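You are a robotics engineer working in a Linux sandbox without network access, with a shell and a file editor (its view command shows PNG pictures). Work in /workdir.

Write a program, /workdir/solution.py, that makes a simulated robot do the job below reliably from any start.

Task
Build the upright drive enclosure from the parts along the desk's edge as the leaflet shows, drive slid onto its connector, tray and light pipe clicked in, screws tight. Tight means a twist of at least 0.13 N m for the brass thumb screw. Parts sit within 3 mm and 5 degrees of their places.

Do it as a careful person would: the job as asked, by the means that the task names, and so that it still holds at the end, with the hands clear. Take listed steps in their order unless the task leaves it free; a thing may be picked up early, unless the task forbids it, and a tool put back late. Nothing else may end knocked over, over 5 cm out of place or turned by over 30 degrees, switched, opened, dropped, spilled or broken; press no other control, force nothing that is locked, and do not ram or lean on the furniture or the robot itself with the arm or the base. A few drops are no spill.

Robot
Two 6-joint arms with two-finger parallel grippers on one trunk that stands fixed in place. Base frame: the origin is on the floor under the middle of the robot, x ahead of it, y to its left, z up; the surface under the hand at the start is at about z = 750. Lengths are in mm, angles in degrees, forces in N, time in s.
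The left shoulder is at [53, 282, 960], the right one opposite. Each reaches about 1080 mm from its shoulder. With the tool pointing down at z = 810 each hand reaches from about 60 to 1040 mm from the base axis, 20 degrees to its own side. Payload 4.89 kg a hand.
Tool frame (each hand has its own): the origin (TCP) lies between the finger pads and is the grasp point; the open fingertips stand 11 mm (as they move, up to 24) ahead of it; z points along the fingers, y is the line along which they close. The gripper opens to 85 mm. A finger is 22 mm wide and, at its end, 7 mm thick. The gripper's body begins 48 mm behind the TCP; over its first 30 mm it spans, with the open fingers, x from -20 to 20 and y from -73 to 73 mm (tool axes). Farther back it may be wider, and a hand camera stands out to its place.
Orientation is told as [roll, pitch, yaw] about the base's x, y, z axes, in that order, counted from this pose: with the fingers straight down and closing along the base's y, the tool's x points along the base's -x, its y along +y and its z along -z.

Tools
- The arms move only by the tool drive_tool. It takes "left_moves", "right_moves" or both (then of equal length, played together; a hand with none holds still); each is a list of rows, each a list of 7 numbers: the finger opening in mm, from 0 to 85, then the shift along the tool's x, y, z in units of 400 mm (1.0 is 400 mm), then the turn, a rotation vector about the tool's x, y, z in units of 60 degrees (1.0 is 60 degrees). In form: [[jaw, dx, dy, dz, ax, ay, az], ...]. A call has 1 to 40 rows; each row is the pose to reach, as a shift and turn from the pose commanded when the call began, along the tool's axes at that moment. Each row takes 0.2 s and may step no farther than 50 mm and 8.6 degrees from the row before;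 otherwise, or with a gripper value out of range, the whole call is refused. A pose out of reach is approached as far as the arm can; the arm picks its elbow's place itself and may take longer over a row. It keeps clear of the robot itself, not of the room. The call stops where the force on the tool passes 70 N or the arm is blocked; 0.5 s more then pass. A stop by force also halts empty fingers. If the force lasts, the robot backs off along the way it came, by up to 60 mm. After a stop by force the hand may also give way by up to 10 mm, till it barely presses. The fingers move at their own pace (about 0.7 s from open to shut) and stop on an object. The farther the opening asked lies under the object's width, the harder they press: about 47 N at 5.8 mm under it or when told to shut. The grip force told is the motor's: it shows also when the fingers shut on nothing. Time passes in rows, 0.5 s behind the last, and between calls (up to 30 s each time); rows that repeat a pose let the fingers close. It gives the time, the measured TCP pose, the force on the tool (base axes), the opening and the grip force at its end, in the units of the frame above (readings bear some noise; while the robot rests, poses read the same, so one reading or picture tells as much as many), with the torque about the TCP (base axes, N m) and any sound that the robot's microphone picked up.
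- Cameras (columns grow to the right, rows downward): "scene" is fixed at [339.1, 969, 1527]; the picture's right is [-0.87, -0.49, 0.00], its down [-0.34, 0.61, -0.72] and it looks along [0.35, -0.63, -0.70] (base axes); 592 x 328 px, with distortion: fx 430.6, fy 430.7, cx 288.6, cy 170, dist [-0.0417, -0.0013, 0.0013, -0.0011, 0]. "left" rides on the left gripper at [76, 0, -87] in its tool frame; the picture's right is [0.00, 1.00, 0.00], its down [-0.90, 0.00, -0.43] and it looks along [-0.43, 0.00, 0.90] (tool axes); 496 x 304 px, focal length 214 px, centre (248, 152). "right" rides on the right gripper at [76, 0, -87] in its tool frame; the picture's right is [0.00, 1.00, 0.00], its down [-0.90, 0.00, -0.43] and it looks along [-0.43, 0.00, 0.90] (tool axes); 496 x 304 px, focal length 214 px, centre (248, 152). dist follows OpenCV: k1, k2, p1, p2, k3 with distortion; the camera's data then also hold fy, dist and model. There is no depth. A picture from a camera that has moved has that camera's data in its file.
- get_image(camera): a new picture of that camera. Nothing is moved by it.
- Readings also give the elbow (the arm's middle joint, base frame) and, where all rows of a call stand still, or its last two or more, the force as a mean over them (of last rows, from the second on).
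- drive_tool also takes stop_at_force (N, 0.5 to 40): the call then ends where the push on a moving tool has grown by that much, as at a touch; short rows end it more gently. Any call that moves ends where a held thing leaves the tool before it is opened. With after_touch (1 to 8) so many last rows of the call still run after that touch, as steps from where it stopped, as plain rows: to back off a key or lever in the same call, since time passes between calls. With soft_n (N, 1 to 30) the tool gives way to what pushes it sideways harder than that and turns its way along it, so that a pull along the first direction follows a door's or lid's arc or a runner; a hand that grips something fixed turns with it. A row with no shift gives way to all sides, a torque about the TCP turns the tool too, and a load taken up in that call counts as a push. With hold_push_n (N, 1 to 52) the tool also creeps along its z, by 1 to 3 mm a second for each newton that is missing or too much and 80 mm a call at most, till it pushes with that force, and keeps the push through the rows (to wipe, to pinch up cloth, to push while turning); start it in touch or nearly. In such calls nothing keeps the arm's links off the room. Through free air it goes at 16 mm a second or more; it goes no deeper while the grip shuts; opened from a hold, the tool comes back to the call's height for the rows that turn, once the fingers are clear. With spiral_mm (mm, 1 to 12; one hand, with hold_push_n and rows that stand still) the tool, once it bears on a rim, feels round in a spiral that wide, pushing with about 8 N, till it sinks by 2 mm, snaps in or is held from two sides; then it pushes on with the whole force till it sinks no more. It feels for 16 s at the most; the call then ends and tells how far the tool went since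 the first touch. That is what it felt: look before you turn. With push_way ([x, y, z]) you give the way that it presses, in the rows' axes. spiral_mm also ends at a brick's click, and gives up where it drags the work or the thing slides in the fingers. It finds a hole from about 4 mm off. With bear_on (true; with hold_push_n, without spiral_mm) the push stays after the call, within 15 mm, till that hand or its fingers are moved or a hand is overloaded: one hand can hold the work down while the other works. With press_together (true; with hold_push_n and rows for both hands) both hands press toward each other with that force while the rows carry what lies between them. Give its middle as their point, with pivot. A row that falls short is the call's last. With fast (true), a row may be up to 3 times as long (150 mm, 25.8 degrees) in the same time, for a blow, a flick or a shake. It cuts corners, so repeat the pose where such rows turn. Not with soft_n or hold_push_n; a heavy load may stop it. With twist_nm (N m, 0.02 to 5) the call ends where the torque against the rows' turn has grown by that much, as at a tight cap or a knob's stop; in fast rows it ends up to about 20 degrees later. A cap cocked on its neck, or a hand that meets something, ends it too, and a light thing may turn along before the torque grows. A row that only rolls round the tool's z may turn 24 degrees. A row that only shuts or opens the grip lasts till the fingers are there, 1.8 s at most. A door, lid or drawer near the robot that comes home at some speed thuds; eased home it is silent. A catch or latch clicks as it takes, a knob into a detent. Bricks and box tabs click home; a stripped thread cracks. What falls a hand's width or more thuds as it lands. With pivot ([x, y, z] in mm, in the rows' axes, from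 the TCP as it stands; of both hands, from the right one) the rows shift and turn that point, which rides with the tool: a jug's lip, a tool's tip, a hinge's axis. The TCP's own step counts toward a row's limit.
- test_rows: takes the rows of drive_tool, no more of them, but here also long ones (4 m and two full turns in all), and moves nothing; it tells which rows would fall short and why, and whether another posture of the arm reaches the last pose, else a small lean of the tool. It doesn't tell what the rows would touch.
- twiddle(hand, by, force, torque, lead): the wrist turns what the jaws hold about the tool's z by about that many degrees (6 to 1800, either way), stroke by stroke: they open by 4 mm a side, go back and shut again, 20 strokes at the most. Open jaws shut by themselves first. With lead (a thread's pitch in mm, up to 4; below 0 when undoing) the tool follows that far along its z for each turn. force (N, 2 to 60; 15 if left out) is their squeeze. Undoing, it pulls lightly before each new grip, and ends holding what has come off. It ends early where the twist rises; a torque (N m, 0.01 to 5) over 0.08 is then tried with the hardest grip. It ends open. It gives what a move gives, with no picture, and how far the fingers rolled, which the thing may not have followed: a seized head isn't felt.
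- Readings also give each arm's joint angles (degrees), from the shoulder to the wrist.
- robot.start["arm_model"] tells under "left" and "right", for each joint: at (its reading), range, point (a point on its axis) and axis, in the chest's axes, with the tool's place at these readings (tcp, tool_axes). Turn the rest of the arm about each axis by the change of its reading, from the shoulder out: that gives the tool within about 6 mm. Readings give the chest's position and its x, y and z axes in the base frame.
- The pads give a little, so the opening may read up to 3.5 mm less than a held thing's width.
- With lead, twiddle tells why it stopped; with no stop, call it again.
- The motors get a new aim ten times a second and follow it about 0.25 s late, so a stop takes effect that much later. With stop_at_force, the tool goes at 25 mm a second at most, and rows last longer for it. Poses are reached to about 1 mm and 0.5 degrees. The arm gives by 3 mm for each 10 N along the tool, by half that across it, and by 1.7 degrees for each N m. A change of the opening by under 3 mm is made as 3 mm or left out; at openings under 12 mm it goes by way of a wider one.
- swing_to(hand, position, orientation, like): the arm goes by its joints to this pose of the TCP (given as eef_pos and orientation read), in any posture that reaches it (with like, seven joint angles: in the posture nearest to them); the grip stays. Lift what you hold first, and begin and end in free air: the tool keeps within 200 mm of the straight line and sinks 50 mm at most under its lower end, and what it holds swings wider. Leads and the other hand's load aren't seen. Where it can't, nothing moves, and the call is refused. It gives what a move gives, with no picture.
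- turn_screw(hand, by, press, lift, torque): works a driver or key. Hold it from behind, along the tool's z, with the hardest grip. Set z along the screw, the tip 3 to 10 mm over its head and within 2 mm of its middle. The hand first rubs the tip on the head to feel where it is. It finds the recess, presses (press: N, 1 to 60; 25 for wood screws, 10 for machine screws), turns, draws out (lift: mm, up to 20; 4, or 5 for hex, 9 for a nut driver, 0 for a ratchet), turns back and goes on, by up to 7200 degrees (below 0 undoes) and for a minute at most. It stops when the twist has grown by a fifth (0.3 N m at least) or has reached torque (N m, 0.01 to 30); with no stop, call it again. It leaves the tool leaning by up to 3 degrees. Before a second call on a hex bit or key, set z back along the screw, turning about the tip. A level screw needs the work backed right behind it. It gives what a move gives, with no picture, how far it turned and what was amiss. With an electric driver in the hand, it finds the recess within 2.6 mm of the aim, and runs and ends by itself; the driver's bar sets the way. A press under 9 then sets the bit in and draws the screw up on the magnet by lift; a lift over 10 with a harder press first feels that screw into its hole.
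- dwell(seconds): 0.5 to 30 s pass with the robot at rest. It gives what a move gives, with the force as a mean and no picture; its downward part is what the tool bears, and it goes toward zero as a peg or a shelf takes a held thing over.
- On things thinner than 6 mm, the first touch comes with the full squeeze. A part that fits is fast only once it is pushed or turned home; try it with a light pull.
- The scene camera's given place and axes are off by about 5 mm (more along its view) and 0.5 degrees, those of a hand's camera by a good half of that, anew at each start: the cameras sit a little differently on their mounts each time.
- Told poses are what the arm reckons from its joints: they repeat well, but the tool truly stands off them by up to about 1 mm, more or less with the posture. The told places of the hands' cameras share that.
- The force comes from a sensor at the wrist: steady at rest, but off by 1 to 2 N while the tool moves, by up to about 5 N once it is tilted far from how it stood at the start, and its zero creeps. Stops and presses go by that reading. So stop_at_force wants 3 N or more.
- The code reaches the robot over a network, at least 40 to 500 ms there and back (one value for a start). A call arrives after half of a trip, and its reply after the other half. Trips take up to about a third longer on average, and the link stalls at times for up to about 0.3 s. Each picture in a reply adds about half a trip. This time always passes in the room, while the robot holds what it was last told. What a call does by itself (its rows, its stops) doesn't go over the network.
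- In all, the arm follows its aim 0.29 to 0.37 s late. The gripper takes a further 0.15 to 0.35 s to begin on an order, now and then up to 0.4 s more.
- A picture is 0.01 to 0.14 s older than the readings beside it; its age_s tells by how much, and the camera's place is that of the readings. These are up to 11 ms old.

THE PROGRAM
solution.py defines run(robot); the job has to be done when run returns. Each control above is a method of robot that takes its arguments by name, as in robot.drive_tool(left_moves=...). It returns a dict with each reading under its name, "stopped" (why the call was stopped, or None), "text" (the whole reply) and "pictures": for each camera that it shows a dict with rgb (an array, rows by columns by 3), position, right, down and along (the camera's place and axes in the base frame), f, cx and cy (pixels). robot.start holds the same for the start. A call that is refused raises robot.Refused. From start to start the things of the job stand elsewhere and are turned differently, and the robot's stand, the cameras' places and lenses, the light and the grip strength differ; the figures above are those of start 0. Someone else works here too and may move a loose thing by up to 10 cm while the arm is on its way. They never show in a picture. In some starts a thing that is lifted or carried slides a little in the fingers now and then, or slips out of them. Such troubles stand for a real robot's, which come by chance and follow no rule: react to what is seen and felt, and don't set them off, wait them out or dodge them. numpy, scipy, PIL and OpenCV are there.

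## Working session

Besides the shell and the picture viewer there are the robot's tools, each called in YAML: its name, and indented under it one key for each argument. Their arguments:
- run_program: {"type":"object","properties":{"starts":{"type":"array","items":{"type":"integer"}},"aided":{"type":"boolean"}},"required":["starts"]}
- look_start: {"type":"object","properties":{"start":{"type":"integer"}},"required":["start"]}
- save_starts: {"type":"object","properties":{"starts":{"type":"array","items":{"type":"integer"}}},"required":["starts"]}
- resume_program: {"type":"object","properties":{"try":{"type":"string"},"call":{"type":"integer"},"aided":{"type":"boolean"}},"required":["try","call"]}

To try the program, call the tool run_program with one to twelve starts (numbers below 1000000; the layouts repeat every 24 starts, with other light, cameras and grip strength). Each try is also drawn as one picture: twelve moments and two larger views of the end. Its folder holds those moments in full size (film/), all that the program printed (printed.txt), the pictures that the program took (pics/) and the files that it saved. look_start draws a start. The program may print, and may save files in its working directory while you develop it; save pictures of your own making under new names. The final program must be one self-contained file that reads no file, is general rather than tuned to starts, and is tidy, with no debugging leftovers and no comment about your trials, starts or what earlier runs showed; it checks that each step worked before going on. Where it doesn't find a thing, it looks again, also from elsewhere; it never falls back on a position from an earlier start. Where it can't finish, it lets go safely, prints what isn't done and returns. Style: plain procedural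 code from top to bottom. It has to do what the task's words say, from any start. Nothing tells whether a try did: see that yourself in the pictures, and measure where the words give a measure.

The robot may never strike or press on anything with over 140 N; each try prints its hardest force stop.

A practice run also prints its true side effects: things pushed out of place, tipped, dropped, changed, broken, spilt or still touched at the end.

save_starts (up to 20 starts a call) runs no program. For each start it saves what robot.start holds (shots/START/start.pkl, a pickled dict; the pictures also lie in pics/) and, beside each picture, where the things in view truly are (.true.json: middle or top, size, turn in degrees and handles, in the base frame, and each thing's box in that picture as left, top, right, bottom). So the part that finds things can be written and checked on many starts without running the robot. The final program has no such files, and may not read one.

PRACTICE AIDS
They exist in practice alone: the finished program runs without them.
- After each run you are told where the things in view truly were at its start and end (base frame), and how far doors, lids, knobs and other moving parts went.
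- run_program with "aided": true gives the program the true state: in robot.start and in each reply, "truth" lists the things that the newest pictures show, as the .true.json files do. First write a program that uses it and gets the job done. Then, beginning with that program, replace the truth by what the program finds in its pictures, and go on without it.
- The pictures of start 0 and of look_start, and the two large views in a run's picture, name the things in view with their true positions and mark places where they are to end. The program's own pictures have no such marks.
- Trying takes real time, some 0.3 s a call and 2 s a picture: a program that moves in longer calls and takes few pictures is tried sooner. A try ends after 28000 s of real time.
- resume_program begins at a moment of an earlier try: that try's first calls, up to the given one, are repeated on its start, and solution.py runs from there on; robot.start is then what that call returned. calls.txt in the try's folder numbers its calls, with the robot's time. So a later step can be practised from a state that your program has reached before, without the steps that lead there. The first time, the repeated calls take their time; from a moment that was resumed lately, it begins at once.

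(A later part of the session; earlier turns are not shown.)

```bash
cd /workdir && cat dev/src/35_* dev/src/40_* dev/src/50_*
```

```text
def mount_from_fingers(views, mount, offsets):
    """The camera's pose on its hand, shifted until the bright sides of the open fingers are where they are seen."""
    sides = make_shape(*both_sides(box((7, 11.4), (43.75, 49), (-26.5, 7.3))), spacing=1)
    from_hand = [SimpleNamespace(**{**vars(view), 'pose': mount, 'hand': []}) for view in views]
    guesses = [shift(*offset) for offset in itertools.product(offsets, repeat=3)]
    fits = [(*fit([(sides, guess)], from_hand, guess, (2, 2, 2, 0.001, 0.001, 0.001)), guess) for guess in guesses]
    motion, _, guess = max(fits, key=score_of)
    return inv(motion @ guess) @ mount


def mount_from_parallax(views, mount):
    """The camera's pose on its hand, turned about the fingers until the rays to features seen twice meet."""
    sift = cv2.SIFT_create(1200, contrastThreshold=0.012, enable_precise_upscale=True)
    features, pairs = [], []
    for view in views:
        keys, codes = sift.detectAndCompute(cv2.cvtColor(view.rgb, cv2.COLOR_RGB2GRAY), cv2.erode(view.clear, disc(6)))
        rays = np.array([[*(key.pt - view.centre) / view.f, 1] for key in keys])
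        ways = rays @ view.pose[:3, :3].T
        spots = view.pose[:3, 3] + ways * (DESK - view.pose[2, 3]) / ways[:, 2:]
        features.append(SimpleNamespace(tool=view.tool, rays=rays, codes=codes, spots=spots))
    for a, b in itertools.combinations(features, 2):
        near = norm(a.spots[:, None] - b.spots, axis=2) < 40
        pairs += [(a.rays[match.queryIdx], b.rays[match.trainIdx], inv(a.tool) @ b.tool)
                  for match in cv2.BFMatcher().match(a.codes, b.codes, near.astype(np.uint8)) if match.distance < 230]
    first, second, between = (np.array(column) for column in zip(*pairs))

    def turned(angles):
        return shift(9, 0, -10) @ turn(*angles) @ shift(-9, 0, 10) @ mount

    def misses(angles):
        relative = inv(turned(angles)) @ between @ turned(angles)
        essential = np.cross(relative[:, :3, 3:], relative[:, :3, :3], axis=1)
        line_a, line_b = np.einsum('nij,nj->ni', essential, second), np.einsum('nij,ni->nj', essential, first)
        return views[0].f * (first * line_a).sum(axis=1) / norm(np.c_[line_a[:, :2], line_b[:, :2]], axis=1)

    guess = min(itertools.product(np.arange(-0.9, 1, 0.3), repeat=3), key=lambda angles: np.minimum(abs(misses(angles)), 1).sum())
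    return turned(guess + least_squares(lambda more: misses(guess + more), np.zeros(3), loss='cauchy', f_scale=0.3).x)


def calibrate(views):
    rough = mount_from_fingers(views[:4], CAMERA, (-5, 0, 5))
    return mount_from_fingers(views, mount_from_parallax(views, rough), (0,))


# ---------------------------------------------------------------- finding things in pictures

UPRIGHT, FLANKS, ENDS = np.eye(4), (turn(x=90), turn(x=-90)), (turn(y=90), turn(y=-90))
# The ways in which a part can lie on the desk, and how readily each is believed.
RESTS = {'tray': [(UPRIGHT, 1), (turn(x=91.8), 1), (turn(x=-91.8), 1)],
         'pad': [(UPRIGHT, 1), (turn(y=90), 0.6)],
         'board': [(UPRIGHT, 1), *((rest, 0.6) for rest in FLANKS + ENDS[:1])],
         'wedge': [(UPRIGHT, 1), (turn(y=90), 0.6), (turn(x=90), 0.6)],
         'rail': [(UPRIGHT, 1), (turn(x=90), 1), (turn(y=90), 0.7), (turn(x=180), 0.6)],
         'sleeve': [(UPRIGHT, 1), *((rest, 0.6) for rest in FLANKS + ENDS)],
         'screw': [(UPRIGHT, 1), (turn(y=90), 1), (turn(y=180), 0.6)],
         'pipe': [(turn(y=90), 1), (turn(y=180), 0.6)]}
TILTING = 'stand', 'tray', 'board', 'sleeve'
# Spots that tell a part's ends apart, the mix of colours in which they stand out, and the levels that leave it open.
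TELLTALES = {'stand': (ARROWS['stand'].mean(axis=0, keepdims=True), (1, -1, 0), (20, 50)),
             'sleeve': (ARROWS['sleeve'].mean(axis=0, keepdims=True), (1, -1, 0), (20, 50)),
             'drive': (box(70, (-13, -13), (45, 80)), (1, 1, 1), (200, 440)),
             'board': (box((-6.5, -6.5), 20, (64, 84)), (-1, 2, -1), (10, 32))}


def likeness(rgb, colour):
    """How much pixels look like the colour in any usual light. Grey stands for white and bare metal too."""
    levels = np.log(np.float32(rgb) + 15)
    level = levels @ np.full(3, 1 / 3, np.float32)
    tint = np.einsum('...i,...i', levels, levels) - 3 * level ** 2
    if not np.ptp(colour):
        return np.minimum(1, np.exp(2.2 * (level - 5.3))) * np.exp(-tint / 0.03)
    wanted = np.log(colour + 15)
    wanted -= wanted.mean()
    along = levels @ unit(wanted)
    return (along / norm(wanted)).clip(0, 1) ** 2 * np.exp((along ** 2 - tint) / (0.02 + 0.06 * along ** 2))


def plan_view(views, colour, area, height, cell, screens=()):
    """For each cell of a level area: how far the views agree that it has the colour.

    Screens that are higher or of a like colour are left out.
    """
    plane = np.array([[0, cell, area[0][0]], [cell, 0, area[0][1]], [0, 0, height], [0, 0, 1]])
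    size = (np.subtract(area[1], area[0])[::-1] / cell).astype(int)
    solids = [carry(pose, solid) for shape, pose in screens for solid in shape.solids
              if carry(pose, solid)[:, 2].max() > height or norm(shape.colour - colour) < 70]
    total = 0
    for view in views:
        clear = view.clear.copy()
        for corners in solids:
            pixels, depth = project(view, corners)
            if depth.max() > 25:
                cv2.fillConvexPoly(clear, cv2.convexHull(pixels.round().astype(np.int32)), 0)
        clear = cv2.erode(clear, None).astype(np.float32)
        lens = np.array([[view.f, 0, view.centre[0], 0], [0, view.f, view.centre[1], 0], [0, 0, 1, 0]])
        total += cv2.warpPerspective(np.dstack([likeness(view.rgb, colour) * clear, clear]), lens @ inv(view.pose) @ plane,
                                     size, flags=cv2.INTER_LINEAR | cv2.WARP_INVERSE_MAP)
    total += 0.05 * cv2.GaussianBlur(total, None, 20 / cell)
    return total[..., 0] / (total[..., 1] + 1e-4)


def disc(radius):
    return cv2.getStructuringElement(cv2.MORPH_ELLIPSE, (2 * radius + 1,) * 2)


def resting(kind, rest, x=0, y=0, yaw=0, floor=DESK):
    """The pose of a part that lies in that way, with its middle over (x, y)."""
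    middle, foot = carry(rest, SHAPES[kind].middle), carry(rest, SHAPES[kind].corners)[:, 2].min()
    return shift(x, y, floor) @ turn(z=yaw) @ shift(-middle[0], -middle[1], -foot) @ rest


def outlines(kind, rest, views, area, screens, floor):
    """The poses at which the outline of the part's top best fits a patch of its colour, with their scores."""
    shape, pose = SHAPES[kind], resting(kind, rest, floor=floor)
    cell = 1.5 if shape.radius < 20 else 2 + shape.radius // 100
    top = DESK + 5 if kind == 'leaflet' else carry(pose, shape.corners)[:, 2].max()
    half = int((norm(carry(pose, shape.corners)[:, :2], axis=1).max()) / cell) + 8
    grid = np.mgrid[-half:half + 1, -half:half + 1, 0:7].transpose(1, 2, 3, 0) * (cell, cell, -1.8) + (0, 0, top - 1)
    inside = (distance(shape, carry(inv(pose), grid.reshape(-1, 3))) < cell / 8).reshape(grid.shape[:3]).any(axis=2)
    inside = inside.astype(np.float32)
    around = cv2.dilate(inside, disc(7)) - cv2.dilate(inside, disc(1))
    template = inside / inside.sum() - 1.25 * around / around.sum()
    layer = plan_view(views, shape.colour, np.add(area, [[-half * cell], [half * cell]]), top - 1, cell, screens)
    scores, yaws = np.zeros((2, *layer[half:-half, half:-half].shape))
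    period = next(90 * turns for turns in (1, 2, 4) if abs(np.rot90(inside, turns) - inside).sum() < 0.02 * inside.sum())
    for yaw in np.arange(0, period, min(15, 150 / half)):
        turned = cv2.warpAffine(template, cv2.getRotationMatrix2D((half, half), yaw, 1), template.shape)
        score = cv2.filter2D(layer, -1, turned)[half:-half, half:-half]
        yaws[score > scores] = yaw
        scores = np.maximum(scores, score)
    peaks = np.argwhere((scores == cv2.dilate(scores, np.ones((15, 15)))) & (scores > 0.05))
    peaks = sorted(map(tuple, peaks), key=lambda peak: -scores[peak])[:4]
    return [(scores[peak], resting(kind, rest, *(area[0] + cell * np.array(peak)), yaws[peak], floor)) for peak in peaks]


def right_way_round(kind, pose, views):
    """The pose, or the same turned end for end, whichever shows the part's telltale."""
    def contrast(candidate):
        spots, mix, levels = TELLTALES[kind]
        spots, seen = carry(candidate, spots), []
        for view in views:
            open_to_view = in_sight(view, spots) & ~screened((SHAPES[kind], candidate), view.pose[:3, 3], spots, -0.05)
            seen += list(colours_at(view.rgb, project(view, spots)[0][None])[0, open_to_view] @ mix)
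        return np.mean(seen) if seen else levels[candidate is pose]

    flipped = pose @ turn(z=180)
    if kind == 'leaflet':
        return pose if pose[0, 1] > 0 else flipped
    return flipped if kind in TELLTALES and contrast(flipped) > contrast(pose) else pose


def refined(kind, pose, views, screens, aside=1.5, up=1, tilt=0.1):
    """The pose fitted to the views, and how well it fits. It may be off by about that much to begin with."""
    shape = SHAPES[kind]
    spread = aside, aside, up, tilt, tilt, aside * (0.3 + 70 / norm(np.ptp(carry(pose, shape.corners), axis=0)[:2]))
    motion, match = fit([(shape, pose)], views, shift(*carry(pose, shape.middle)), spread, screens)
    return motion @ pose, match


def desk_front(views):
    """Where, all along the desk and from every side, the floor gives way to its darker top."""
    grid = np.mgrid[480:780:3, -400:401:20, DESK:DESK + 1].transpose(1, 2, 3, 0)[:, :, 0]
    drops, counts = 0, 1
    for view in views:
        seen = in_sight(view, grid.reshape(-1, 3)).reshape(grid.shape[:2])
        levels = np.log(colours_at(view.rgb, project(view, grid)[0]).mean(axis=2) + 30)
        drops += (levels[:-4] - levels[4:]) * (seen[:-4] & seen[4:])
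        counts += seen[:-4] & seen[4:]
    return grid[np.median(drops / counts, axis=1).argmax() + 2, 0, 0]


def find(kind, views, area, screens, floors=(DESK,), mirages=()):
    """The likeliest pose of such a part within the area, and its score.

    It may lie on any of the floors, most likely the first, and is less likely where it has been sought in vain.
    """
    leader = None, 0
    for floor, (rest, odds) in itertools.product(floors, RESTS.get(kind, [(UPRIGHT, 1)])):
        for score, pose in outlines('drive holder' if kind == 'drive' else kind, rest, views, area, screens, floor):
            misses = sum(norm(carry(pose, SHAPES[kind].middle) - mirage) < 25 for mirage in mirages)
            score *= odds * 0.8 ** (floor != floors[0]) * 0.4 ** misses
            if score > leader[1]:
                tilt = 0.1 + (kind in TILTING)
                pose, _ = refined(kind, shift(z=2) @ right_way_round(kind, pose, views), views, screens, 3, 4, tilt / 3)
                pose, match = refined(kind, right_way_round(kind, pose, views), views, screens, 2, 1.5, tilt)
                leader = max(leader, (pose, score * match), key=score_of)
    return leader


# ---------------------------------------------------------------- what is known, and moving the arms

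class Setback(Exception):
    """A step did not go as planned."""


state = SimpleNamespace()
SHOULDER = np.array([60, 420, 960])
JOINT_RANGES = np.array([(-165, 165), (-90, 108), (10, 160), (-60, 268), (20, 160), (-171, 171)])


def tool(side):
    roll, pitch, yaw = state.reading[side + '_orientation']
    return shift(*state.reading[side + '_eef_pos']) @ turn(z=yaw) @ turn(y=pitch) @ turn(x=roll) @ DOWN


def opening(side):
    return state.reading[side + '_gripper_width']


def force(side):
    return np.array(state.reading[side + '_force'])


def gripping(side):
    return state.jaws[side] == 0 and opening(side) > 0.8


def other(side):
    return 'right' if side == 'left' else 'left'


def held(side):
    return next((thing for thing in state.things if thing.hand == side), None)


def body(thing):
    return SHAPES[thing.kind], thing.pose


def note(reading):
    """Takes in a reply of the robot; held things have moved with their hands."""
    state.reading = reading
    state.clicked |= any(sound in reading['text'].partition('heard')[2] for sound in ('snap', 'click'))
    for thing in state.things:
        if thing.hand:
            thing.pose = tool(thing.hand) @ thing.in_hand
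    return reading


def mirrored(side, pose):
    mirror = np.diag([1, SIDES[side], 1, 1])
    return mirror @ pose @ mirror


def links(side, angles):
    """Poses of the forearm, the two wrist housings and the tool."""
    forearm = shift(*SHOULDER) @ turn(z=-angles[0]) @ turn(y=angles[1]) @ shift(z=425) @ turn(y=angles[2])
    inner = forearm @ shift(y=-134, z=392) @ turn(y=-angles[3])
    outer = inner @ shift(100) @ turn(x=angles[4] - 90)
    hand = outer @ turn(z=angles[5]) @ DOWN @ shift(z=242)
    return [mirrored(side, pose) for pose in (forearm, inner @ turn(y=90), outer, hand)]


def leeway(angles):
    return np.minimum(angles - JOINT_RANGES[:, 0], JOINT_RANGES[:, 1] - angles)


def joints(side, pose, spare=0):
    """The joint angles that put the tool at the pose, or None where a joint has less than that to spare."""
    pose = mirrored(side, pose)
    x, y, z = pose[:3, 3] - 242 * pose[:3, 2] - SHOULDER
    out = np.sqrt(max(0, x * x + y * y - 134 ** 2))
    pan = np.arctan2(-134, out) - np.arctan2(y, x)
    axes = turn(z=np.degrees(pan)) @ pose @ DOWN
    pitch, roll, spin = np.arctan2(axes[0, 2], axes[2, 2]), np.arccos(axes[1, 2].clip(-1, 1)), np.arctan2(*axes[1, :2])
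    out, z = out - 100 * np.cos(pitch), z + 100 * np.sin(pitch)
    elbow = np.arccos(np.clip((out * out + z * z - 425 ** 2 - 392 ** 2) / (2 * 425 * 392), -1, 1))
    lift = np.arctan2(out, z) - np.arctan2(392 * np.sin(elbow), 425 + 392 * np.cos(elbow))
    angles = np.degrees([pan, lift, elbow, lift + elbow - pitch, roll, spin])
    return angles if leeway(angles).min() > spare else None


def arm_bodies(side, pose, width):
    return [*hand_bodies(pose, width), *zip((FOREARM, WRIST, WRIST), links(side, joints(side, pose, -np.inf)))]


def lowest(bodies):
    return min(carry(pose, shape.corners)[:, 2].min() for shape, pose in bodies)


def on_desk(*but):
    """The bodies of all things that no hand holds, but for the given ones."""
    return [body(thing) for thing in state.things if not thing.hand and not any(thing is each for each in but)]


def arm_gap(side, pose, width, obstacles):
    """The room that the arm has at the pose. All but the fingers stay above the height of desk clutter."""
    jaws, *rest = arm_bodies(side, pose, width)
    room = min(lowest(rest) - DESK - 25, 12 * (lowest([jaws]) - DESK + 1.5))
    return room if room < 0 else min(room, gap([jaws], obstacles), gap(rest, obstacles, 15) - 3)


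def drive(side, poses, **options):
    """Moves the tool through the poses. Gives the reason if it was stopped."""
    reason = None
    for first in range(0, len(poses), 40):
        origin = inv(tool(side))
        rows = [[float(state.jaws[side]), *(step_of(origin @ pose) / np.repeat((400, 60), 3)).tolist()]
                for pose in poses[first:first + 40]]
        if reason := note(state.robot.drive_tool(**{side + '_moves': rows}, **options))['stopped']:
            break
    if reason and 'left the tool' in reason:
        raise Setback(f'something has slipped from the {side} hand')
    return reason


def straight(start, goal, stride):
    step = step_of(inv(start) @ goal)
    count = int(max(norm(step[:3]) / stride, norm(step[3:]) / 7)) + 1
    return [start @ nudge(step * (row + 1) / count) for row in range(count)]


def in_strides(poses, stride):
    return [pose for start, goal in zip(poses, poses[1:]) for pose in straight(start, goal, stride)]


def move(side, goal, stride=10, **options):
    if joints(side, goal) is None:
        raise Setback(f'the {side} arm is at the end of its reach')
    return drive(side, straight(tool(side), goal, stride), **options)


def feel(side, goal, stride=2.5):
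    """Moves slowly toward the goal. Tells whether something was touched on the way."""
    return move(side, goal, stride, stop_at_force=6)


def press(side, push, way=(0, 0, -1), poses=None, **options):
    way = tool(side)[:3, :3].T @ way
    drive(side, poses or [tool(side)] * 8, hold_push_n=push, push_way=way.tolist(), **options)


def set_jaws(side, width):
    state.jaws[side] = width
    drive(side, [tool(side)] * 4)


def settle(side, goal, point, finest):
    """Brings a point that rides with the tool, told as it lies at the goal, as near to its place as the arm can."""
    free = force(side)
    for tolerance in finest + np.array([0, 0, 0, 0.05, 0.05, 0.1, 0.15, 0.25, 0.4]):
        if norm(force(side) - free) > 7:
            return
        error = point - carry(tool(side) @ inv(goal), point)
        if norm(turn_of(inv(tool(side)) @ goal)) > 1.5 * tolerance:
            move(side, goal, 5)
        elif norm(error * (1, 1, 0.4)) > tolerance:
            move(side, shift(*error) @ tool(side), 5)


def toward_shoulder(side, point):
    return unit((SHOULDER * (1, SIDES[side], 1) - point) * (1, 1, 0))


def raised(side, pose, height):
    """Poses from this one up to the height, drawn toward the shoulder as far as the reach demands."""
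    poses = [pose]
    for z in np.linspace(pose[2, 3], height, max(1, int(np.ceil((height - pose[2, 3]) / 25)) + 1))[1:]:
        pulled = (shift(*pull * toward_shoulder(side, pose[:3, 3])) @ shift(z=z - poses[-1][2, 3]) @ poses[-1]
                  for pull in range(0, 36, 5))
        poses += itertools.islice((pose for pose in pulled if joints(side, pose) is not None), 1)
        if poses[-1][2, 3] < z - 1:
            break
    return poses


def swing(side, start, goal):
    """Poses along which the joints turn evenly."""
    first, last = joints(side, start, -np.inf), joints(side, goal)
    count = int(norm((last - first) / (2, 2, 3.5, 5, 6, 6.5)) + 1)
    share = np.linspace(0, 1, count + 2)[1:-1]
    return in_strides([start, *(links(side, first + (last - first) * part)[-1] for part in share), goal], 40)


def rest_pose(side):
    return shift(450, 470 * SIDES[side], 1080) @ DOWN


def route(side, goal, obstacles):
    """A way to the goal on which the arm and its load touch nothing, or None.

    An empty hand makes long ways high above the parts; a load is carried no higher than it has to be.
    """
    start, load = tool(side), held(side)

    def cargo(pose):
        return [(SHAPES[load.kind], pose @ load.in_hand)] if load else []

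    def room(pose, width):
        return min(arm_gap(side, pose, width, obstacles), gap(cargo(pose), obstacles))

    def above(pose, level):
        return pose[2, 3] + DESK + level - lowest(cargo(pose) + hand_bodies(pose, 0))

    def clear(poses, width, needed):
        return all(room(pose, width) >= needed for pose in poses)

    before, after = opening(side), opening(side) if load else state.jaws[side]
    leaving, arriving = min(8, room(start, before) - 1), min(8, room(goal, after) - 1)
    far = norm((goal - start)[:2, 3]) > 130
    levels = (170, 230, 290, 145, 100, 55) if far and not load else (55, 100, 145, 170, 230, 290)
    for needed, level in itertools.product((11, 5, min(2, leaving, arriving)), levels):
        up, down = raised(side, start, above(start, level)), raised(side, goal, above(goal, level))
        across = swing(side, up[-1], down[-1])
        if (all(above(pose, 42) < pose[2, 3] for pose in across) and clear(across, max(before, after), needed)
                and clear(up, before, min(needed, leaving)) and clear(down, after, min(needed, arriving))):
            return up, across + down[::-1]
    return None


def travel(side, goal, width=None):
    """Goes to the goal through free air and sets the jaws on the way. The other arm rests unless it holds something."""
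    idle = other(side)
    if not gripping(idle) and not np.allclose(goal, rest_pose(side)):
        rest(idle)
    before, after = state.jaws[side], state.jaws[side] if width is None else width
    state.jaws[side] = after
    obstacles = on_desk() + arm_bodies(idle, tool(idle), opening(idle))
    legs = joints(side, goal) is not None and route(side, goal, obstacles)
    state.jaws[side] = before
    if not legs:
        raise Setback(f'the {side} arm has no free way')
    for state.jaws[side], poses in zip((before, after), legs) if after > before else [(after, sum(legs, []))]:
        if drive(side, in_strides(poses, 16) if held(side) else poses):
            raise Setback(f'the {side} arm was stopped on its way')


def rest(side):
    if norm((tool(side) - rest_pose(side))[:3, 3]) > 10:
        travel(side, rest_pose(side), None if held(side) else 85)


def look(side):
    """Takes a picture with the hand's camera."""
    picture = state.robot.get_image(camera=side)['pictures'][side]
    hand = tool(side)
    axes = Rotation.from_matrix(np.array([picture[axis] for axis in ('right', 'down', 'along')]).T)
    hand[:3, :3] = axes.as_matrix() @ CAMERA[:3, :3].T
    state.lens = {'f': picture['f'], 'centre': np.array([picture['cx'], picture['cy']]) - 0.5}
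    return make_view(np.asarray(picture['rgb'], np.uint8), hand, state.mounts[side], opening(side), **state.lens)
```

```bash
cd /workdir && cat dev/src/60_*
```

```text
# ---------------------------------------------------------------- the steps, and the ways to grip

def make_step(kind, base, seat, entry, drop=0):
    """A part's seat on an earlier part, how far above it the part is lined up, and from how high it is let drop."""
    return SimpleNamespace(kind=kind, base=base, seat=seat, entry=entry, drop=drop)


STEPS = [make_step('stand', None, UPRIGHT, 20),
         make_step('tray', 'stand', shift(z=11), 14),
         *(make_step('pad', 'tray', shift(x, 0, 4), 28, 18) for x in (POCKETS[0] + 0.3, POCKETS[2] - 0.3, POCKETS[1])),
         make_step('board', 'tray', shift(71.7, 0, 8), 27),
         make_step('drive', 'tray', shift(-19, 0, 14), 118),
         make_step('wedge', 'tray', shift(-88.8, 0, 8), 123, 31),
         make_step('rail', 'drive', shift(-5.75, 6.6, 101.6), 10),
         make_step('sleeve', 'tray', shift(z=8), 124),
         *(make_step('screw', 'sleeve', shift(x, 0, 120), 17) for x in SCREW_HOLES),
         make_step('pipe', 'sleeve', shift(PIPE_HOLE, 0, 120), 20, 7.5)]
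ORDER = [step.kind for step in STEPS]
DRIVE_TRAVEL = 9.5
SLACK, APPROACH, LIFT = 12, 45, 35


def pinches(points, width, depth, leans, faces=(UPRIGHT,), symmetry=360, fits=True):
    """Grips of either hand round the points, the handiest first.

    The fingertips reach `depth` beyond the point. A face turns z toward the hand and y along the jaws, and the hand
    leans about y. The part looks the same after each turn by `symmetry`. `fits` marks grips that can seat it.
    """
    grips = []
    for (rank, point), face, lean, flip, side in itertools.product(enumerate(points), faces, leans, (0, 180), SIDES):
        sine, cosine = abs(np.sin(np.radians(lean))), np.cos(np.radians(lean))
        edge = min(11, depth / (2 * sine + 1e-9))
        offset = shift(np.sign(lean) * (edge - 11), 0, (depth - edge * sine) / cosine - fingertip(width))
        grips.append(SimpleNamespace(side=side, pose=shift(*point) @ face @ turn(y=-lean) @ DOWN @ offset @ turn(z=flip),
                                     width=width, symmetry=symmetry, fits=fits, spot=None,
                                     cost=abs(lean) / 12 + (rank + 1) // 2))
    return sorted(grips, key=cost_of)


def cost_of(choice):
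    return choice.cost


def fan(most, stride):
    return range(-most, most + 1, stride)


CROSSED = [turn(x=way) @ turn(z=way) for way in (90, -90)]
GRIPS = {
    'stand': pinches([(np.mean(PEGS), 0, 14)], np.ptp(PEGS) + 9, 3.5, fan(30, 10), [turn(z=90)]),
    'tray': pinches([(8, 0, 18), (-8, 0, 18), (-24, 0, 18)], 34.4, 7, fan(16, 8))
    + pinches([(96, 0, 108)], 34, 14, fan(45, 15), [turn(z=90)], fits=False)
    + pinches([(96, 0, 108)], 34, 14, (-20, -33), CROSSED, fits=False)
    + pinches([(10, 0, 13.3)], 26.7, 8, fan(30, 15), FLANKS, fits=False),
    'pad': pinches([(0, 0, 8)], 24, 2, fan(16, 8), symmetry=90)
    + pinches([(0, 0, 6)], 24, 4.5, fan(45, 15), symmetry=90, fits=False)
    + pinches([(6, 0, 6)], 24, 4.5, [-45], symmetry=90, fits=False),
    'board': pinches([(-6, 0, 88)], 30, 8, fan(30, 10))
    + pinches([(0, 0, 84)], 30, 4.5, fan(45, 45), ENDS)
    + pinches([(0, 0, 84)], 13, 9, (0, -45), CROSSED, fits=False),
    'drive': pinches([(0, 0, 86), (-25, 0, 86), (25, 0, 86)], 26, 15, fan(30, 10)),
    'wedge': pinches([(0, 0, 98)], 24, 7, fan(45, 15), symmetry=180)
    + pinches([(0, 0, 94)], 24, 3.5, (0, 45), ENDS[:1], symmetry=180)
    + pinches([(0, 0, 94)], 10.9, 8, (0, -45), CROSSED[:1], symmetry=180, fits=False),
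    'rail': pinches([(0, 0, 6.5), (30, 0, 6.5)], 12, 3.5, fan(45, 15), symmetry=180)
    + pinches([(52, 0, 6.5), (0, 0, 11)], 12, 3.5, [0], symmetry=180, fits=False)
    + pinches([(30, 0, 5)], 10, 4, (0, -45), FLANKS, symmetry=180, fits=False)
    + pinches([(30, 0, 5)], 12, 3.5, (0, -45), [turn(x=180)], symmetry=180, fits=False),
    'sleeve': pinches([(0, 0, 110), (-40, 0, 110), (40, 0, 110)], 40.5, 12, fan(40, 10))
    + pinches([(-75, 0, 106), (75, 0, 106)], 40.5, 16, fan(40, 20), fits=False)
    + pinches([(111.7, 0, 119)], 2, 15.7, [-55], FLANKS, symmetry=180, fits=False),
    'screw': pinches([(0, 0, 7)], 19.3, 5, [0], symmetry=30)
    + pinches([(0, 0, 7)], 19.3, 7, (15, 30), symmetry=30, fits=False)
    + pinches([(0, 0, 7)], 19.3, 8, (0, 35, 55), ENDS[:1], symmetry=30, fits=False)
    + pinches([(0, 0, -5)], 19.3, 8.3, [-45], ENDS[:1], symmetry=30, fits=False),
    'pipe': pinches([(0, 0, 9.5)], 13, 5.3, (35, 45, 55), ENDS[:1], symmetry=30)
    + pinches([(0, 0, 5)], 13, 5.3, fan(25, 25), ENDS[:1], symmetry=30, fits=False)
    + pinches([(0, 0, -12.3)], 6, 5.2, [-45], ENDS[:1], symmetry=30, fits=False),
    'rail holder': pinches([(0, 0, 6), (35, 0, 6), (66, 0, 6)], 24, 4, fan(30, 15), symmetry=180),
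    'parts holder': pinches([(0, 0, 12), (30, 0, 12)], 50, 9, fan(30, 15), symmetry=180),
    'drive holder': pinches([(0, 0, 12), (30, 0, 12)], 60, 9, fan(30, 15), symmetry=180),
}
GRIPS = {kind: [grip for grip in grips if gap(hand_bodies(grip.pose, grip.width + SLACK), [(SHAPES[kind], UPRIGHT)]) > 0.9]
         for kind, grips in GRIPS.items()}
PUSH_GRIPS = pinches([(-48, 0, 84)], 26, 20, fan(10, 10))
POST_GRIPS = pinches([(100, 0, 118)], 33.5, 11, (0, -10, -20, -30, -45))
POKES = pinches([(0, 0, 0)], 0, 0, fan(20, 10), symmetry=30)
NUDGES = pinches([(0, 0, 6)], 0, 6, fan(24, 8))


def part(kind):
    return next(thing for thing in state.things if thing.kind == kind)


def placed(step):
    return next((thing for thing in state.things if thing.step is step), None)


def joined(thing):
    """The things that move as one with this thing."""
    return [each for each in state.things if each is thing or (thing.step and each.step)]


def loose(*kinds):
    """The things of these kinds, or else all parts, that are not built in yet."""
    return [thing for thing in state.things if thing.kind in (kinds or ORDER) and not thing.step]


def seat_of(step):
    """Where the step's part belongs in the base frame."""
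    if not step.base:
        return state.site
    below = next(each for each in STEPS if each.kind == step.base)
    return (part(step.base).pose if placed(below) else seat_of(below)) @ step.seat


# ---------------------------------------------------------------- planning

CELL, CORNER, CELLS = 4, np.array([500, -700]), (125, 275)
FRINGE = make_shape(box((-300, 0), 2000, (-9, -5)), box((315, 600), 2000, (-9, -5)), box(1200, (-900, -680), (-9, -5)),
                    spacing=500)


def effort(grip, at, rise, obstacles):
    """How awkward it is for the hand to come to that pose and to rise from it; infinite where it cannot."""
    poses = at, at @ shift(z=-APPROACH), shift(z=rise) @ at
    strain, room = 0, np.inf
    for pose in poses[::-1]:
        angles = joints(grip.side, pose, state.spare) if pose[2, 2] < 0.1 else None
        if angles is None:
            return np.inf
        strain = max(strain, (25 / leeway(angles)).sum())
    for pose in poses:
        room = min(room, arm_gap(grip.side, pose, grip.width and grip.width + SLACK, obstacles))
        if room < 0.4:
            return np.inf
    return strain + 12 / (room + 1) + sum(6 * (norm(step_of(inv(at) @ failed)) < 7) for failed in state.shunned)


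def holds(grips, pose, obstacles, rise=LIFT):
    """Those of the grips that a hand can have on a part at the pose, each with the tool's pose there and its cost."""
    for grip in grips:
        ways = [pose @ turn(z=yaw) @ grip.pose for yaw in range(0, 360, grip.symmetry)]
        efforts = [effort(grip, at, rise, obstacles) for at in ways]
        if min(efforts) < np.inf:
            yield SimpleNamespace(**{**vars(grip), 'cost': grip.cost + min(efforts), 'at': ways[np.argmin(efforts)]})


def best(choices):
    return min(choices, key=cost_of, default=None)


def push_holds(drive_pose, tray_pose, obstacles):
    """Pairs of holds with which one hand pushes the drive while the other steadies the tray."""
    for pusher in holds(PUSH_GRIPS, drive_pose, obstacles, 0):
        arm = arm_bodies(pusher.side, shift(*DRIVE_TRAVEL * tray_pose[:3, 0]) @ pusher.at, 40)
        for helper in holds([grip for grip in POST_GRIPS if grip.side != pusher.side], tray_pose, obstacles + arm, 0):
            if arm_gap(helper.side, helper.at, 45, arm) > 11:
                yield SimpleNamespace(pusher=pusher, helper=helper, cost=pusher.cost + helper.cost)


def seat_holds(grips, step, obstacles):
    """Those of the grips with which the step can be done."""
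    pose, leaflet = shift(z=step.drop) @ seat_of(step), [body(part('leaflet'))]
    for hold in holds((grip for grip in grips if grip.fits), pose, obstacles, step.entry - step.drop + 8):
        if step.kind == 'drive' and not any(push_holds(pose, pose @ inv(step.seat), leaflet)):
            return
        if step.kind == 'screw' and gap([(PALM, hold.at @ turn(z=roll)) for roll in range(0, 360, 30)], leaflet) < 10:
            continue
        yield hold


def footprint(bodies, corner, cells):
    image = np.zeros(cells, np.uint8)
    for shape, pose in bodies:
        for solid in shape.solids:
            outline = ((carry(pose, solid)[:, :2] - corner)[:, ::-1] / CELL).round().astype(np.int32)
            cv2.fillConvexPoly(image, cv2.convexHull(outline), 1)
    return image


def clearances(bodies, others):
    """For each cell of the desk: how far the bodies, shifted there from the origin, stay from the others."""
    room = CELL * cv2.distanceTransform(1 - footprint(others, CORNER, CELLS), cv2.DIST_L2, 5).clip(0, 100)
    return cv2.erode(room, footprint(bodies, -35 * CELL, (71, 71)))


def cheapest_cells(costs, block):
    """The cost and place of the cheapest cell in each block of the desk that has one."""
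    for first in itertools.product(*(range(0, count, block) for count in CELLS)):
        patch = costs[first[0]:first[0] + block, first[1]:first[1] + block]
        if patch.min() < np.inf:
            yield patch.min(), *CORNER + CELL * np.add(first, np.unravel_index(patch.argmin(), patch.shape))


def distances_from(point):
    return norm(CORNER + CELL * np.indices(CELLS).transpose(1, 2, 0) - point[:2], axis=2)


def envelope(site):
    """The room that the finished enclosure takes up."""
    return [(SHAPES['stand'], site), (SHAPES['sleeve'], site @ shift(z=18))]


def free_spots(thing, obstacles):
    """Poses in which the thing can be put down for a while, the handiest first. Holders only shift a little."""
    shape, spots = SHAPES[thing.kind], []
    others, remoteness = [*obstacles, (FRINGE, shift(state.front))], distances_from((state.front + 80, 0)) / 100
    rests = [(turn(z=yaw) @ rest, odds) for rest, odds in RESTS.get(thing.kind, [(UPRIGHT, 1)])
             for yaw in range(0, GRIPS[thing.kind][0].symmetry if abs(rest[2, 2]) > 0.9 else 360, 30)]
    if 'holder' in thing.kind:
        rests = [(turn(*turn_of(thing.pose)), 1)]
        remoteness = np.where(distances_from(state.homes[thing.kind]) < 32, 0, np.inf)
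    for rest, odds in rests:
        pose = resting(thing.kind, rest)
        room, top = clearances([(shape, pose)], others), carry(pose, shape.corners)[:, 2].max() - DESK
        costs = np.where(room > 9, remoteness + (150 + 3 * top) / room.clip(1, 60 + top / 2) + 20 / odds - 10, np.inf)
        spots += [SimpleNamespace(cost=cost, pose=shift(x, y) @ pose) for cost, x, y in sorted(cheapest_cells(costs, 25))[:12]]
    return sorted(spots, key=cost_of)


def relay(thing, starts, ends, obstacles, reserved):
    """A hold that brings the thing to a spot from which it is nearer to being gripped in one of the `ends`."""
    obstacles = obstacles + envelope(state.site) * (thing.kind != 'stand')
    spots = [spot for spot in free_spots(thing, obstacles) if gap([(SHAPES[thing.kind], spot.pose)], reserved) > 10]
    for _ in range(3):
        useful, options = [], []
        for spot in spots:
            if len(options) < 8 and any(holds(ends, spot.pose, obstacles)):
                useful.append(spot.pose)
                if hold := best(holds(starts, spot.pose, obstacles)):
                    hold.spot = spot.pose
                    hold.cost += spot.cost + best(holds(ends, spot.pose, obstacles)).cost
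                    options.append(hold)
        if options:
            return best(options)
        ends = [grip for grip in GRIPS[thing.kind] if any(any(holds([grip], pose, obstacles)) for pose in useful)]
    return None


def plan(thing, step=None, reserved=()):
    """The next move toward the step: a thing and a hold on it, which has a spot unless it seats the thing.

    Without a step, the thing is to leave the reserved room. Where neighbours are in the hand's way, the move takes
    one of them away instead.
    """
    grips, shape = GRIPS[thing.kind], SHAPES[thing.kind]
    places = [body(thing)] + ([(shape, seat_of(step))] if step else [])
    neighbours = sorted((each for each in loose(*GRIPS) if each is not thing), key=lambda each: gap(
        [body(each)], places, 150) - carry(each.pose, SHAPES[each.kind].middle)[2] + 25 * ('holder' in each.kind))
    for count in range(6):
        obstacles = on_desk(thing, *neighbours[:count])
        on_top = [body(each) for each in neighbours[count:] if 'holder' not in each.kind]
        starts = list(holds(grips, thing.pose, obstacles)) if gap([(shape, shift(z=8) @ thing.pose)], on_top) > -1 else []
        hold = step and best(seat_holds(starts, step, obstacles))
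        if starts and not hold:
            ends = seat_holds(grips, step, obstacles) if step else (grip for grip in grips if grip.fits)
            hold = relay(thing, starts, list(ends), obstacles, reserved)
        if hold and not count:
            return thing, hold
        if hold and len(reserved) < 40:
            hands = [hand_bodies(at @ shift(z=-back), hold.width + SLACK)
                     for at in (hold.at, best(holds([hold], thing.pose, obstacles)).at) for back in (0, APPROACH)]
            return plan(neighbours[count - 1], None, sum(hands, [*reserved, (shape, hold.at @ inv(hold.pose))]))
    raise Setback(f'there is no way to handle the {thing.kind}')


def in_the_way():
    """The loose parts that lie on the building site, or that the enclosure would put out of the hands' reach."""
    taken, fixed = envelope(state.site), on_desk(*loose())
    return [thing for thing in loose() if thing.kind != 'stand' and (
        gap([body(thing)], taken[:1 if thing.kind == 'tray' else 2]) < 5
        or thing.kind != 'tray' and gap([body(thing)], taken, 110) < 110
        and not any(holds(GRIPS[thing.kind], thing.pose, taken + fixed)) and any(holds(GRIPS[thing.kind], thing.pose, fixed)))]


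def next_move(step):
    """Clears the site first; of like parts, it takes the one that is seated most easily."""
    def toil(thing):
        hold = best(seat_holds(holds(GRIPS[thing.kind], thing.pose, on_desk(thing)), step, on_desk(thing)))
        return hold.cost if hold else 100 + norm((thing.pose - seat_of(step))[:3, 3])

    if step.kind in ('stand', 'tray') and (things := in_the_way()):
        return plan(things[0])
    return plan(min(loose(step.kind), key=toil), step)


def rehearse():
    """Plays the whole job through in thought. Gives how much work it is; infinite where it gets stuck."""
    real, total, steps = state.things, 0, list(STEPS)
    state.things = [SimpleNamespace(**vars(thing)) for thing in real]
    with contextlib.suppress(Setback):
        while steps and total < 500:
            thing, hold = next_move(steps[0])
            pose = seat_of(steps[0]) if hold.spot is None else hold.spot
            total += (hold.cost / 4 + 3 + SHAPES[thing.kind].radius / 25) * (pose is not thing.pose)
            thing.pose, thing.step = pose, steps.pop(0) if hold.spot is None else None
    state.things = real
    return np.inf if steps else total


def site_cost(starts):
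    """Roughly how much work it is to build at the site; infinite where a step cannot be done there."""
    if (gap(envelope(state.site), on_desk(*loose())) < 4
            or not all(any(seat_holds(GRIPS[step.kind], step, [])) for step in reversed(STEPS))):
        return np.inf
    moved = in_the_way()
    total = sum(3 + SHAPES[thing.kind].radius / 25 for thing in moved) + max(0, state.front + 100 - state.site[0, 3]) / 12
    gone = []
    for step in STEPS:
        thing = next(each for each in loose(step.kind) if not any(each is one for one in gone))
        gone.append(thing)
        obstacles = on_desk(*gone, *moved) + [(SHAPES['tray'], seat_of(STEPS[1]))] * (len(gone) > 2)
        direct = best(itertools.islice(seat_holds(starts[id(thing)], step, obstacles), 3))
        hold = direct or best(itertools.islice(seat_holds(GRIPS[step.kind], step, obstacles), 3))
        if not hold:
            return np.inf
        total += hold.cost / 4 + (0 if direct else 4 + SHAPES[thing.kind].radius / 25)
    return total


def roomiest(x, y, yaw):
    """Of the sites right round this one, the one that keeps farthest from the holders and the leaflet."""
    sites = [shift(x + dx, y + dy, DESK) @ turn(z=yaw) for dx, dy in itertools.product((0, -2, 2), repeat=2)]
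    return max(sites, key=lambda site: gap(envelope(site), on_desk(*loose()), 8))


def choose_site():
    """Picks the place for the stand at which both arms can do all steps with the least shifting of other parts."""
    stand, state.spare = part('stand'), 11
    fixed = [*on_desk(*loose()), (FRINGE, shift(state.front + 6))]
    stretch = sum((distances_from(SHOULDER * (1, sign, 1)) - 860).clip(0) / 12 for sign in SIDES.values())
    sites = []
    for yaw in range(0, 180, 10):
        taken = envelope(turn(z=yaw))
        room = clearances(taken, fixed)
        costs = np.where((room > 3) & (stretch < 11), stretch + abs(yaw - 90) / 30 + 2 * (room < 7), np.inf)
        for thing in loose():
            if thing is not stand:
                costs += (3 + SHAPES[thing.kind].radius / 25) * (clearances(taken, [body(thing)]) < 9)
        sites += [(*cell, yaw + flip) for cell in cheapest_cells(costs, 8) for flip in (0, 180)]
    starts = {id(thing): sorted(holds(GRIPS[thing.kind], thing.pose, on_desk(thing, *loose(*ORDER[:ORDER.index(thing.kind) + 1]))),
                                key=cost_of) for thing in loose()}
    options = []
    for state.site in itertools.chain([stand.pose], (roomiest(x, y, yaw) for _, x, y, yaw in sorted(sites))):
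        if (cost := site_cost(starts)) < np.inf:
            options.append(SimpleNamespace(site=state.site, cost=cost - 4 * (state.site is stand.pose)))
        if len(options) == 16:
            break
    if not options:
        raise Setback('there is no room to build')
    state.spare, rehearsed = 8, []
    for state.site in (option.site for option in sorted(options, key=cost_of) if len(rehearsed) < 3):
        if (cost := rehearse()) < np.inf:
            rehearsed.append(SimpleNamespace(site=state.site, cost=cost))
    state.site = best(rehearsed or options).site
```

```bash
cd /workdir && cat dev/src/70_*
```

```text
# ---------------------------------------------------------------- looking

# Places from which the hands overlook the desk: x, y, yaw and lean.
STATIONS = {'left': [(680, 400, 0, 0), (700, 180, 0, 0), (820, 120, 0, 8), (860, 360, 0, 0), (860, 330, 150, 0),
                     (810, 110, 120, 0), (740, 60, 90, 0)],
            'right': [(700, -500, 0, 0), (700, -260, 0, 0), (700, -20, 0, 0), (820, -60, 0, 12), (860, -300, 0, 5),
                      (860, -540, 0, 5), (850, -400, -150, 0), (820, -150, -120, 0)]}
# Large and colourful things come first: what has been found is left out when looking for the rest.
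INVENTORY = ['sleeve', 'leaflet', 'tray', 'board', 'rail', 'wedge', 'parts holder', 'stand', 'drive', 'drive holder',
             'rail holder', 'screw', 'screw', 'pad', 'pad', 'pad', 'pipe']
# Turns that leave a part's outline much the same, and the height of the point about which they go.
FLIPS = {'rail': (5, [*FLANKS, turn(x=180)]), 'board': (48, [turn(x=180), turn(y=180), turn(z=180)]),
         'wedge': (52, [turn(x=180)]), 'sleeve': (60, [turn(x=180)])}


def middle_of(thing):
    return carry(thing.pose, SHAPES[thing.kind].middle)


def top_of(thing):
    return np.r_[middle_of(thing)[:2], carry(thing.pose, SHAPES[thing.kind].corners)[:, 2].max()]


def relocate(thing, pose):
    motion = pose @ inv(thing.pose)
    for each in joined(thing):
        each.pose = motion @ each.pose


def shelves():
    """The heights at which a part that fell may have come to lie: on the desk, on low things, on the enclosure."""
    tops = [top_of(thing)[2] for thing in state.things if thing.step and thing.kind in ('drive', 'sleeve')]
    return [DESK, DESK + 10, DESK + 20, *sorted(tops)[-1:]]


def miss(thing, reason):
    """Notes that the thing is not where it seemed to be."""
    thing.missed = True
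    state.mirages[thing.kind].append(middle_of(thing))
    return Setback(f'the {thing.kind} {reason}')


def overview(attempt):
    """Views of the whole desk, from other places at each attempt. The first ones also calibrate the cameras."""
    views = []
    for side, stations in STATIONS.items():
        seen = []
        for x, y, yaw, lean in stations:
            station = shift(x - 15 * (attempt % 2), y + 25 * SIDES[side] * (attempt % 3), DESK + 310)
            travel(side, station @ turn(z=yaw) @ turn(y=-lean) @ DOWN, 85)
            seen.append(look(side))
        if state.mounts[side] is CAMERA:
            state.mounts[side] = calibrate(seen)
        views += [make_view(view.rgb, view.tool, state.mounts[side], 85, view.f, view.centre) for view in seen]
    return views


def take_stock(views):
    """Keeps the things that are still seen in their places, and searches the desk for all others."""
    state.front = state.front or desk_front(views)
    again = bool(state.things)
    state.things = [thing for thing in state.things if thing.step or thing.doubted or (
        not thing.missed and refined(thing.kind, thing.pose, views, on_desk(thing))[1] > 0.35)]
    for index, kind in enumerate(INVENTORY):
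        if sum(thing.kind == kind for thing in state.things) > INVENTORY[:index].count(kind):
            continue
        area = (state.front, -680), (1030, 900) if kind == 'leaflet' else (1010, 480)
        doubted = again and kind in ORDER
        if kind == 'drive holder' and state.things[-1].kind == 'drive':
            pose = state.things[-1].pose
        else:
            pose, _ = find(kind, views, area, on_desk(), shelves() if doubted else [DESK], state.mirages[kind])
        if pose is None:
            raise Setback(f'the {kind} is not to be seen')
        if kind not in ORDER:
            pose = shift(*pose[:2, 3], DESK) @ turn(z=np.degrees(np.arctan2(pose[1, 0], pose[0, 0])))
        state.homes.setdefault(kind, pose[:2, 3])
        state.things.append(SimpleNamespace(kind=kind, pose=pose, hand=None, step=None, missed=False, doubted=doubted,
                                            side='left' if pose[1, 3] > 0 else 'right'))


def viewpoints(side, thing, point):
    """Two tool poses from which the camera sees the thing well round the point, from different sides."""
    shape, pose = body(thing)
    spots = carry(pose, shape.points[::len(shape.points) // 40 + 1])
    axis, screens, options = np.cross((0, 0, 1), toward_shoulder(side, point)), on_desk(thing), []
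    for height, lean, yaw in itertools.product((60, 100, 150, 210), (0, 15, 30), range(0, 360, 30)):
        at = shift(*point) @ turn(*lean * axis) @ turn(z=yaw) @ DOWN @ shift(z=-height)
        if joints(side, at, 6) is not None:
            view = SimpleNamespace(pose=at @ CAMERA, hand=hand_bodies(at, 85)[:1], **state.lens)
            ray = point - view.pose[:3, 3]
            options.append(SimpleNamespace(at=at, way=unit(ray), worth=in_sight(view, spots, screens).mean() ** 2 / norm(ray)))
    for _ in range(2):
        options.sort(key=lambda option: -option.worth)
        chosen = next((option for option in options if arm_gap(side, option.at, 85, on_desk()) > 11), None)
        if not chosen:
            raise Setback(f'there is no room to look at the {thing.kind}')
        yield chosen.at
        for option in options:
            option.worth *= min(0.7, norm(np.cross(option.way, chosen.way)))


def displacement(bodies, views, frame, spread, screens):
    """Like `fit`, but a large motion is believed only if it fits clearly better than a small one."""
    near, far = (fit(bodies, views, frame, limit, screens) for limit in (np.minimum(spread, 0.4), spread))
    return far if far[1] > near[1] + 0.08 else near


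def refit(thing, guess, views):
    """The thing's pose near the guess, fitted together with all that is joined to it, and how well it fits."""
    shape, group = SHAPES[thing.kind], joined(thing)
    tilt = 0.1 + (thing.kind in TILTING and not thing.step)
    motion, match = displacement([(SHAPES[each.kind], guess @ inv(thing.pose) @ each.pose) for each in group], views,
                                 shift(*carry(guess, shape.middle)), (3, 3, 1, tilt, tilt, 1 + 100 / shape.radius),
                                 on_desk(*group))
    return motion @ guess, match


def lookalikes(kind, pose):
    """Poses that are easily taken for this one."""
    shape, (level, flips) = SHAPES[kind], FLIPS.get(kind, (0, []))
    poses = [pose @ shift(z=level) @ flip @ shift(z=-level) for flip in flips]
    if norm(np.ptp(carry(pose, shape.corners), axis=0)[:2]) < 55:
        hub = shift(*carry(pose, shape.solids[0].mean(axis=0)))
        poses += [hub @ turn(z=yaw) @ inv(hub) @ pose for yaw in range(30, 360, 30)]
    return poses


def evidence(thing, pose, match, views):
    """How much speaks for the pose: edges that are borne out, not being sunk in the desk, and being near the last one."""
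    bodies = [(SHAPES[thing.kind], pose)]
    edges = sum(len(visible_edges(bodies, view)[0]) for view in views) / len(SHAPES[thing.kind].points)
    return (match - 0.38) * edges - 0.05 * max(0, DESK - 1.5 - lowest(bodies)) - norm((pose - thing.pose)[:3, 3]) / 4000


def search(thing, views):
    """The pose of a loose thing, and how well it fits. It may have been moved, turned, tipped over or propped up."""
    kind, middle, screens = thing.kind, middle_of(thing)[:2], on_desk(thing)
    pose, match = refit(thing, thing.pose, views)
    found, _ = find(kind, views, (middle - 120, middle + 120), screens, [DESK] if match > 0.5 else shelves())
    if found is not None and (rival := refit(thing, found, views))[1] > match + 0.06:
        pose, match = rival
    if match < 0.5:
        for guess in [pose] + [found] * (found is not None):
            motion, better = hunt((SHAPES[kind], guess), views, shift(*carry(guess, SHAPES[kind].middle)), (4, 4, 4, 7, 7, 5), screens)
            if better > match + 0.12:
                pose, match = motion @ guess, better
    fits = [(pose, match), *(refit(thing, guess, views) for guess in lookalikes(kind, pose))]
    pose, match = max(fits, key=lambda result: evidence(thing, *result, views))
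    return right_way_round(kind, pose, views), match


def follow(thing, views):
    """The pose of a part that is built in, and how well it fits. The whole enclosure may have been moved."""
    leader, middle = refit(thing, thing.pose, views), middle_of(thing)[:2]
    if leader[1] > 0.45:
        return leader
    marker = min(joined(thing), key=lambda each: INVENTORY.index(each.kind))
    found, _ = find(marker.kind, views, (middle - 120, middle + 120), on_desk(*joined(thing)), [marker.pose[2, 3]])
    rival = leader if found is None else refit(thing, found @ inv(marker.pose) @ thing.pose, views)
    return rival if rival[1] > leader[1] + 0.06 else leader


def track(thing, views):
    """Finds the thing again in close views."""
    pose, match = follow(thing, views) if thing.step else search(thing, views)
    thing.doubted = thing.missed = False
    if match < 0.33:
        raise miss(thing, 'is not where it was')
    relocate(thing, pose)
    polish(thing, views)


def polish(thing, views):
    relocate(thing, refined(thing.kind, thing.pose, views, on_desk(thing), 0.5, 0.5)[0])


def inspect(side, thing, point=None, subject=None):
    """Looks closely at the thing, at a point in its frame or at a subject on it, and corrects its pose."""
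    subject = subject or thing
    for _ in range(3):
        before, views = middle_of(thing), []
        for at in viewpoints(side, subject, top_of(subject) if point is None else carry(thing.pose, point)):
            travel(side, at, 85)
            views.append(look(side))
        track(thing, views)
        if norm(middle_of(thing) - before) < 10:
            return views
    raise Setback(f'the {thing.kind} does not keep still')


def confirm(thing, views, latest):
    """Checks in the latest view that the thing has stayed in its place, and corrects its pose from all views."""
    if len(visible_edges([body(thing)], latest, on_desk(thing))[0]) > 20:
        pose, match = refit(thing, thing.pose, [latest])
        if match < 0.25 or norm((pose - thing.pose)[:3, 3]) > 3.5:
            return False
    polish(thing, [*views, latest])
    return True
```

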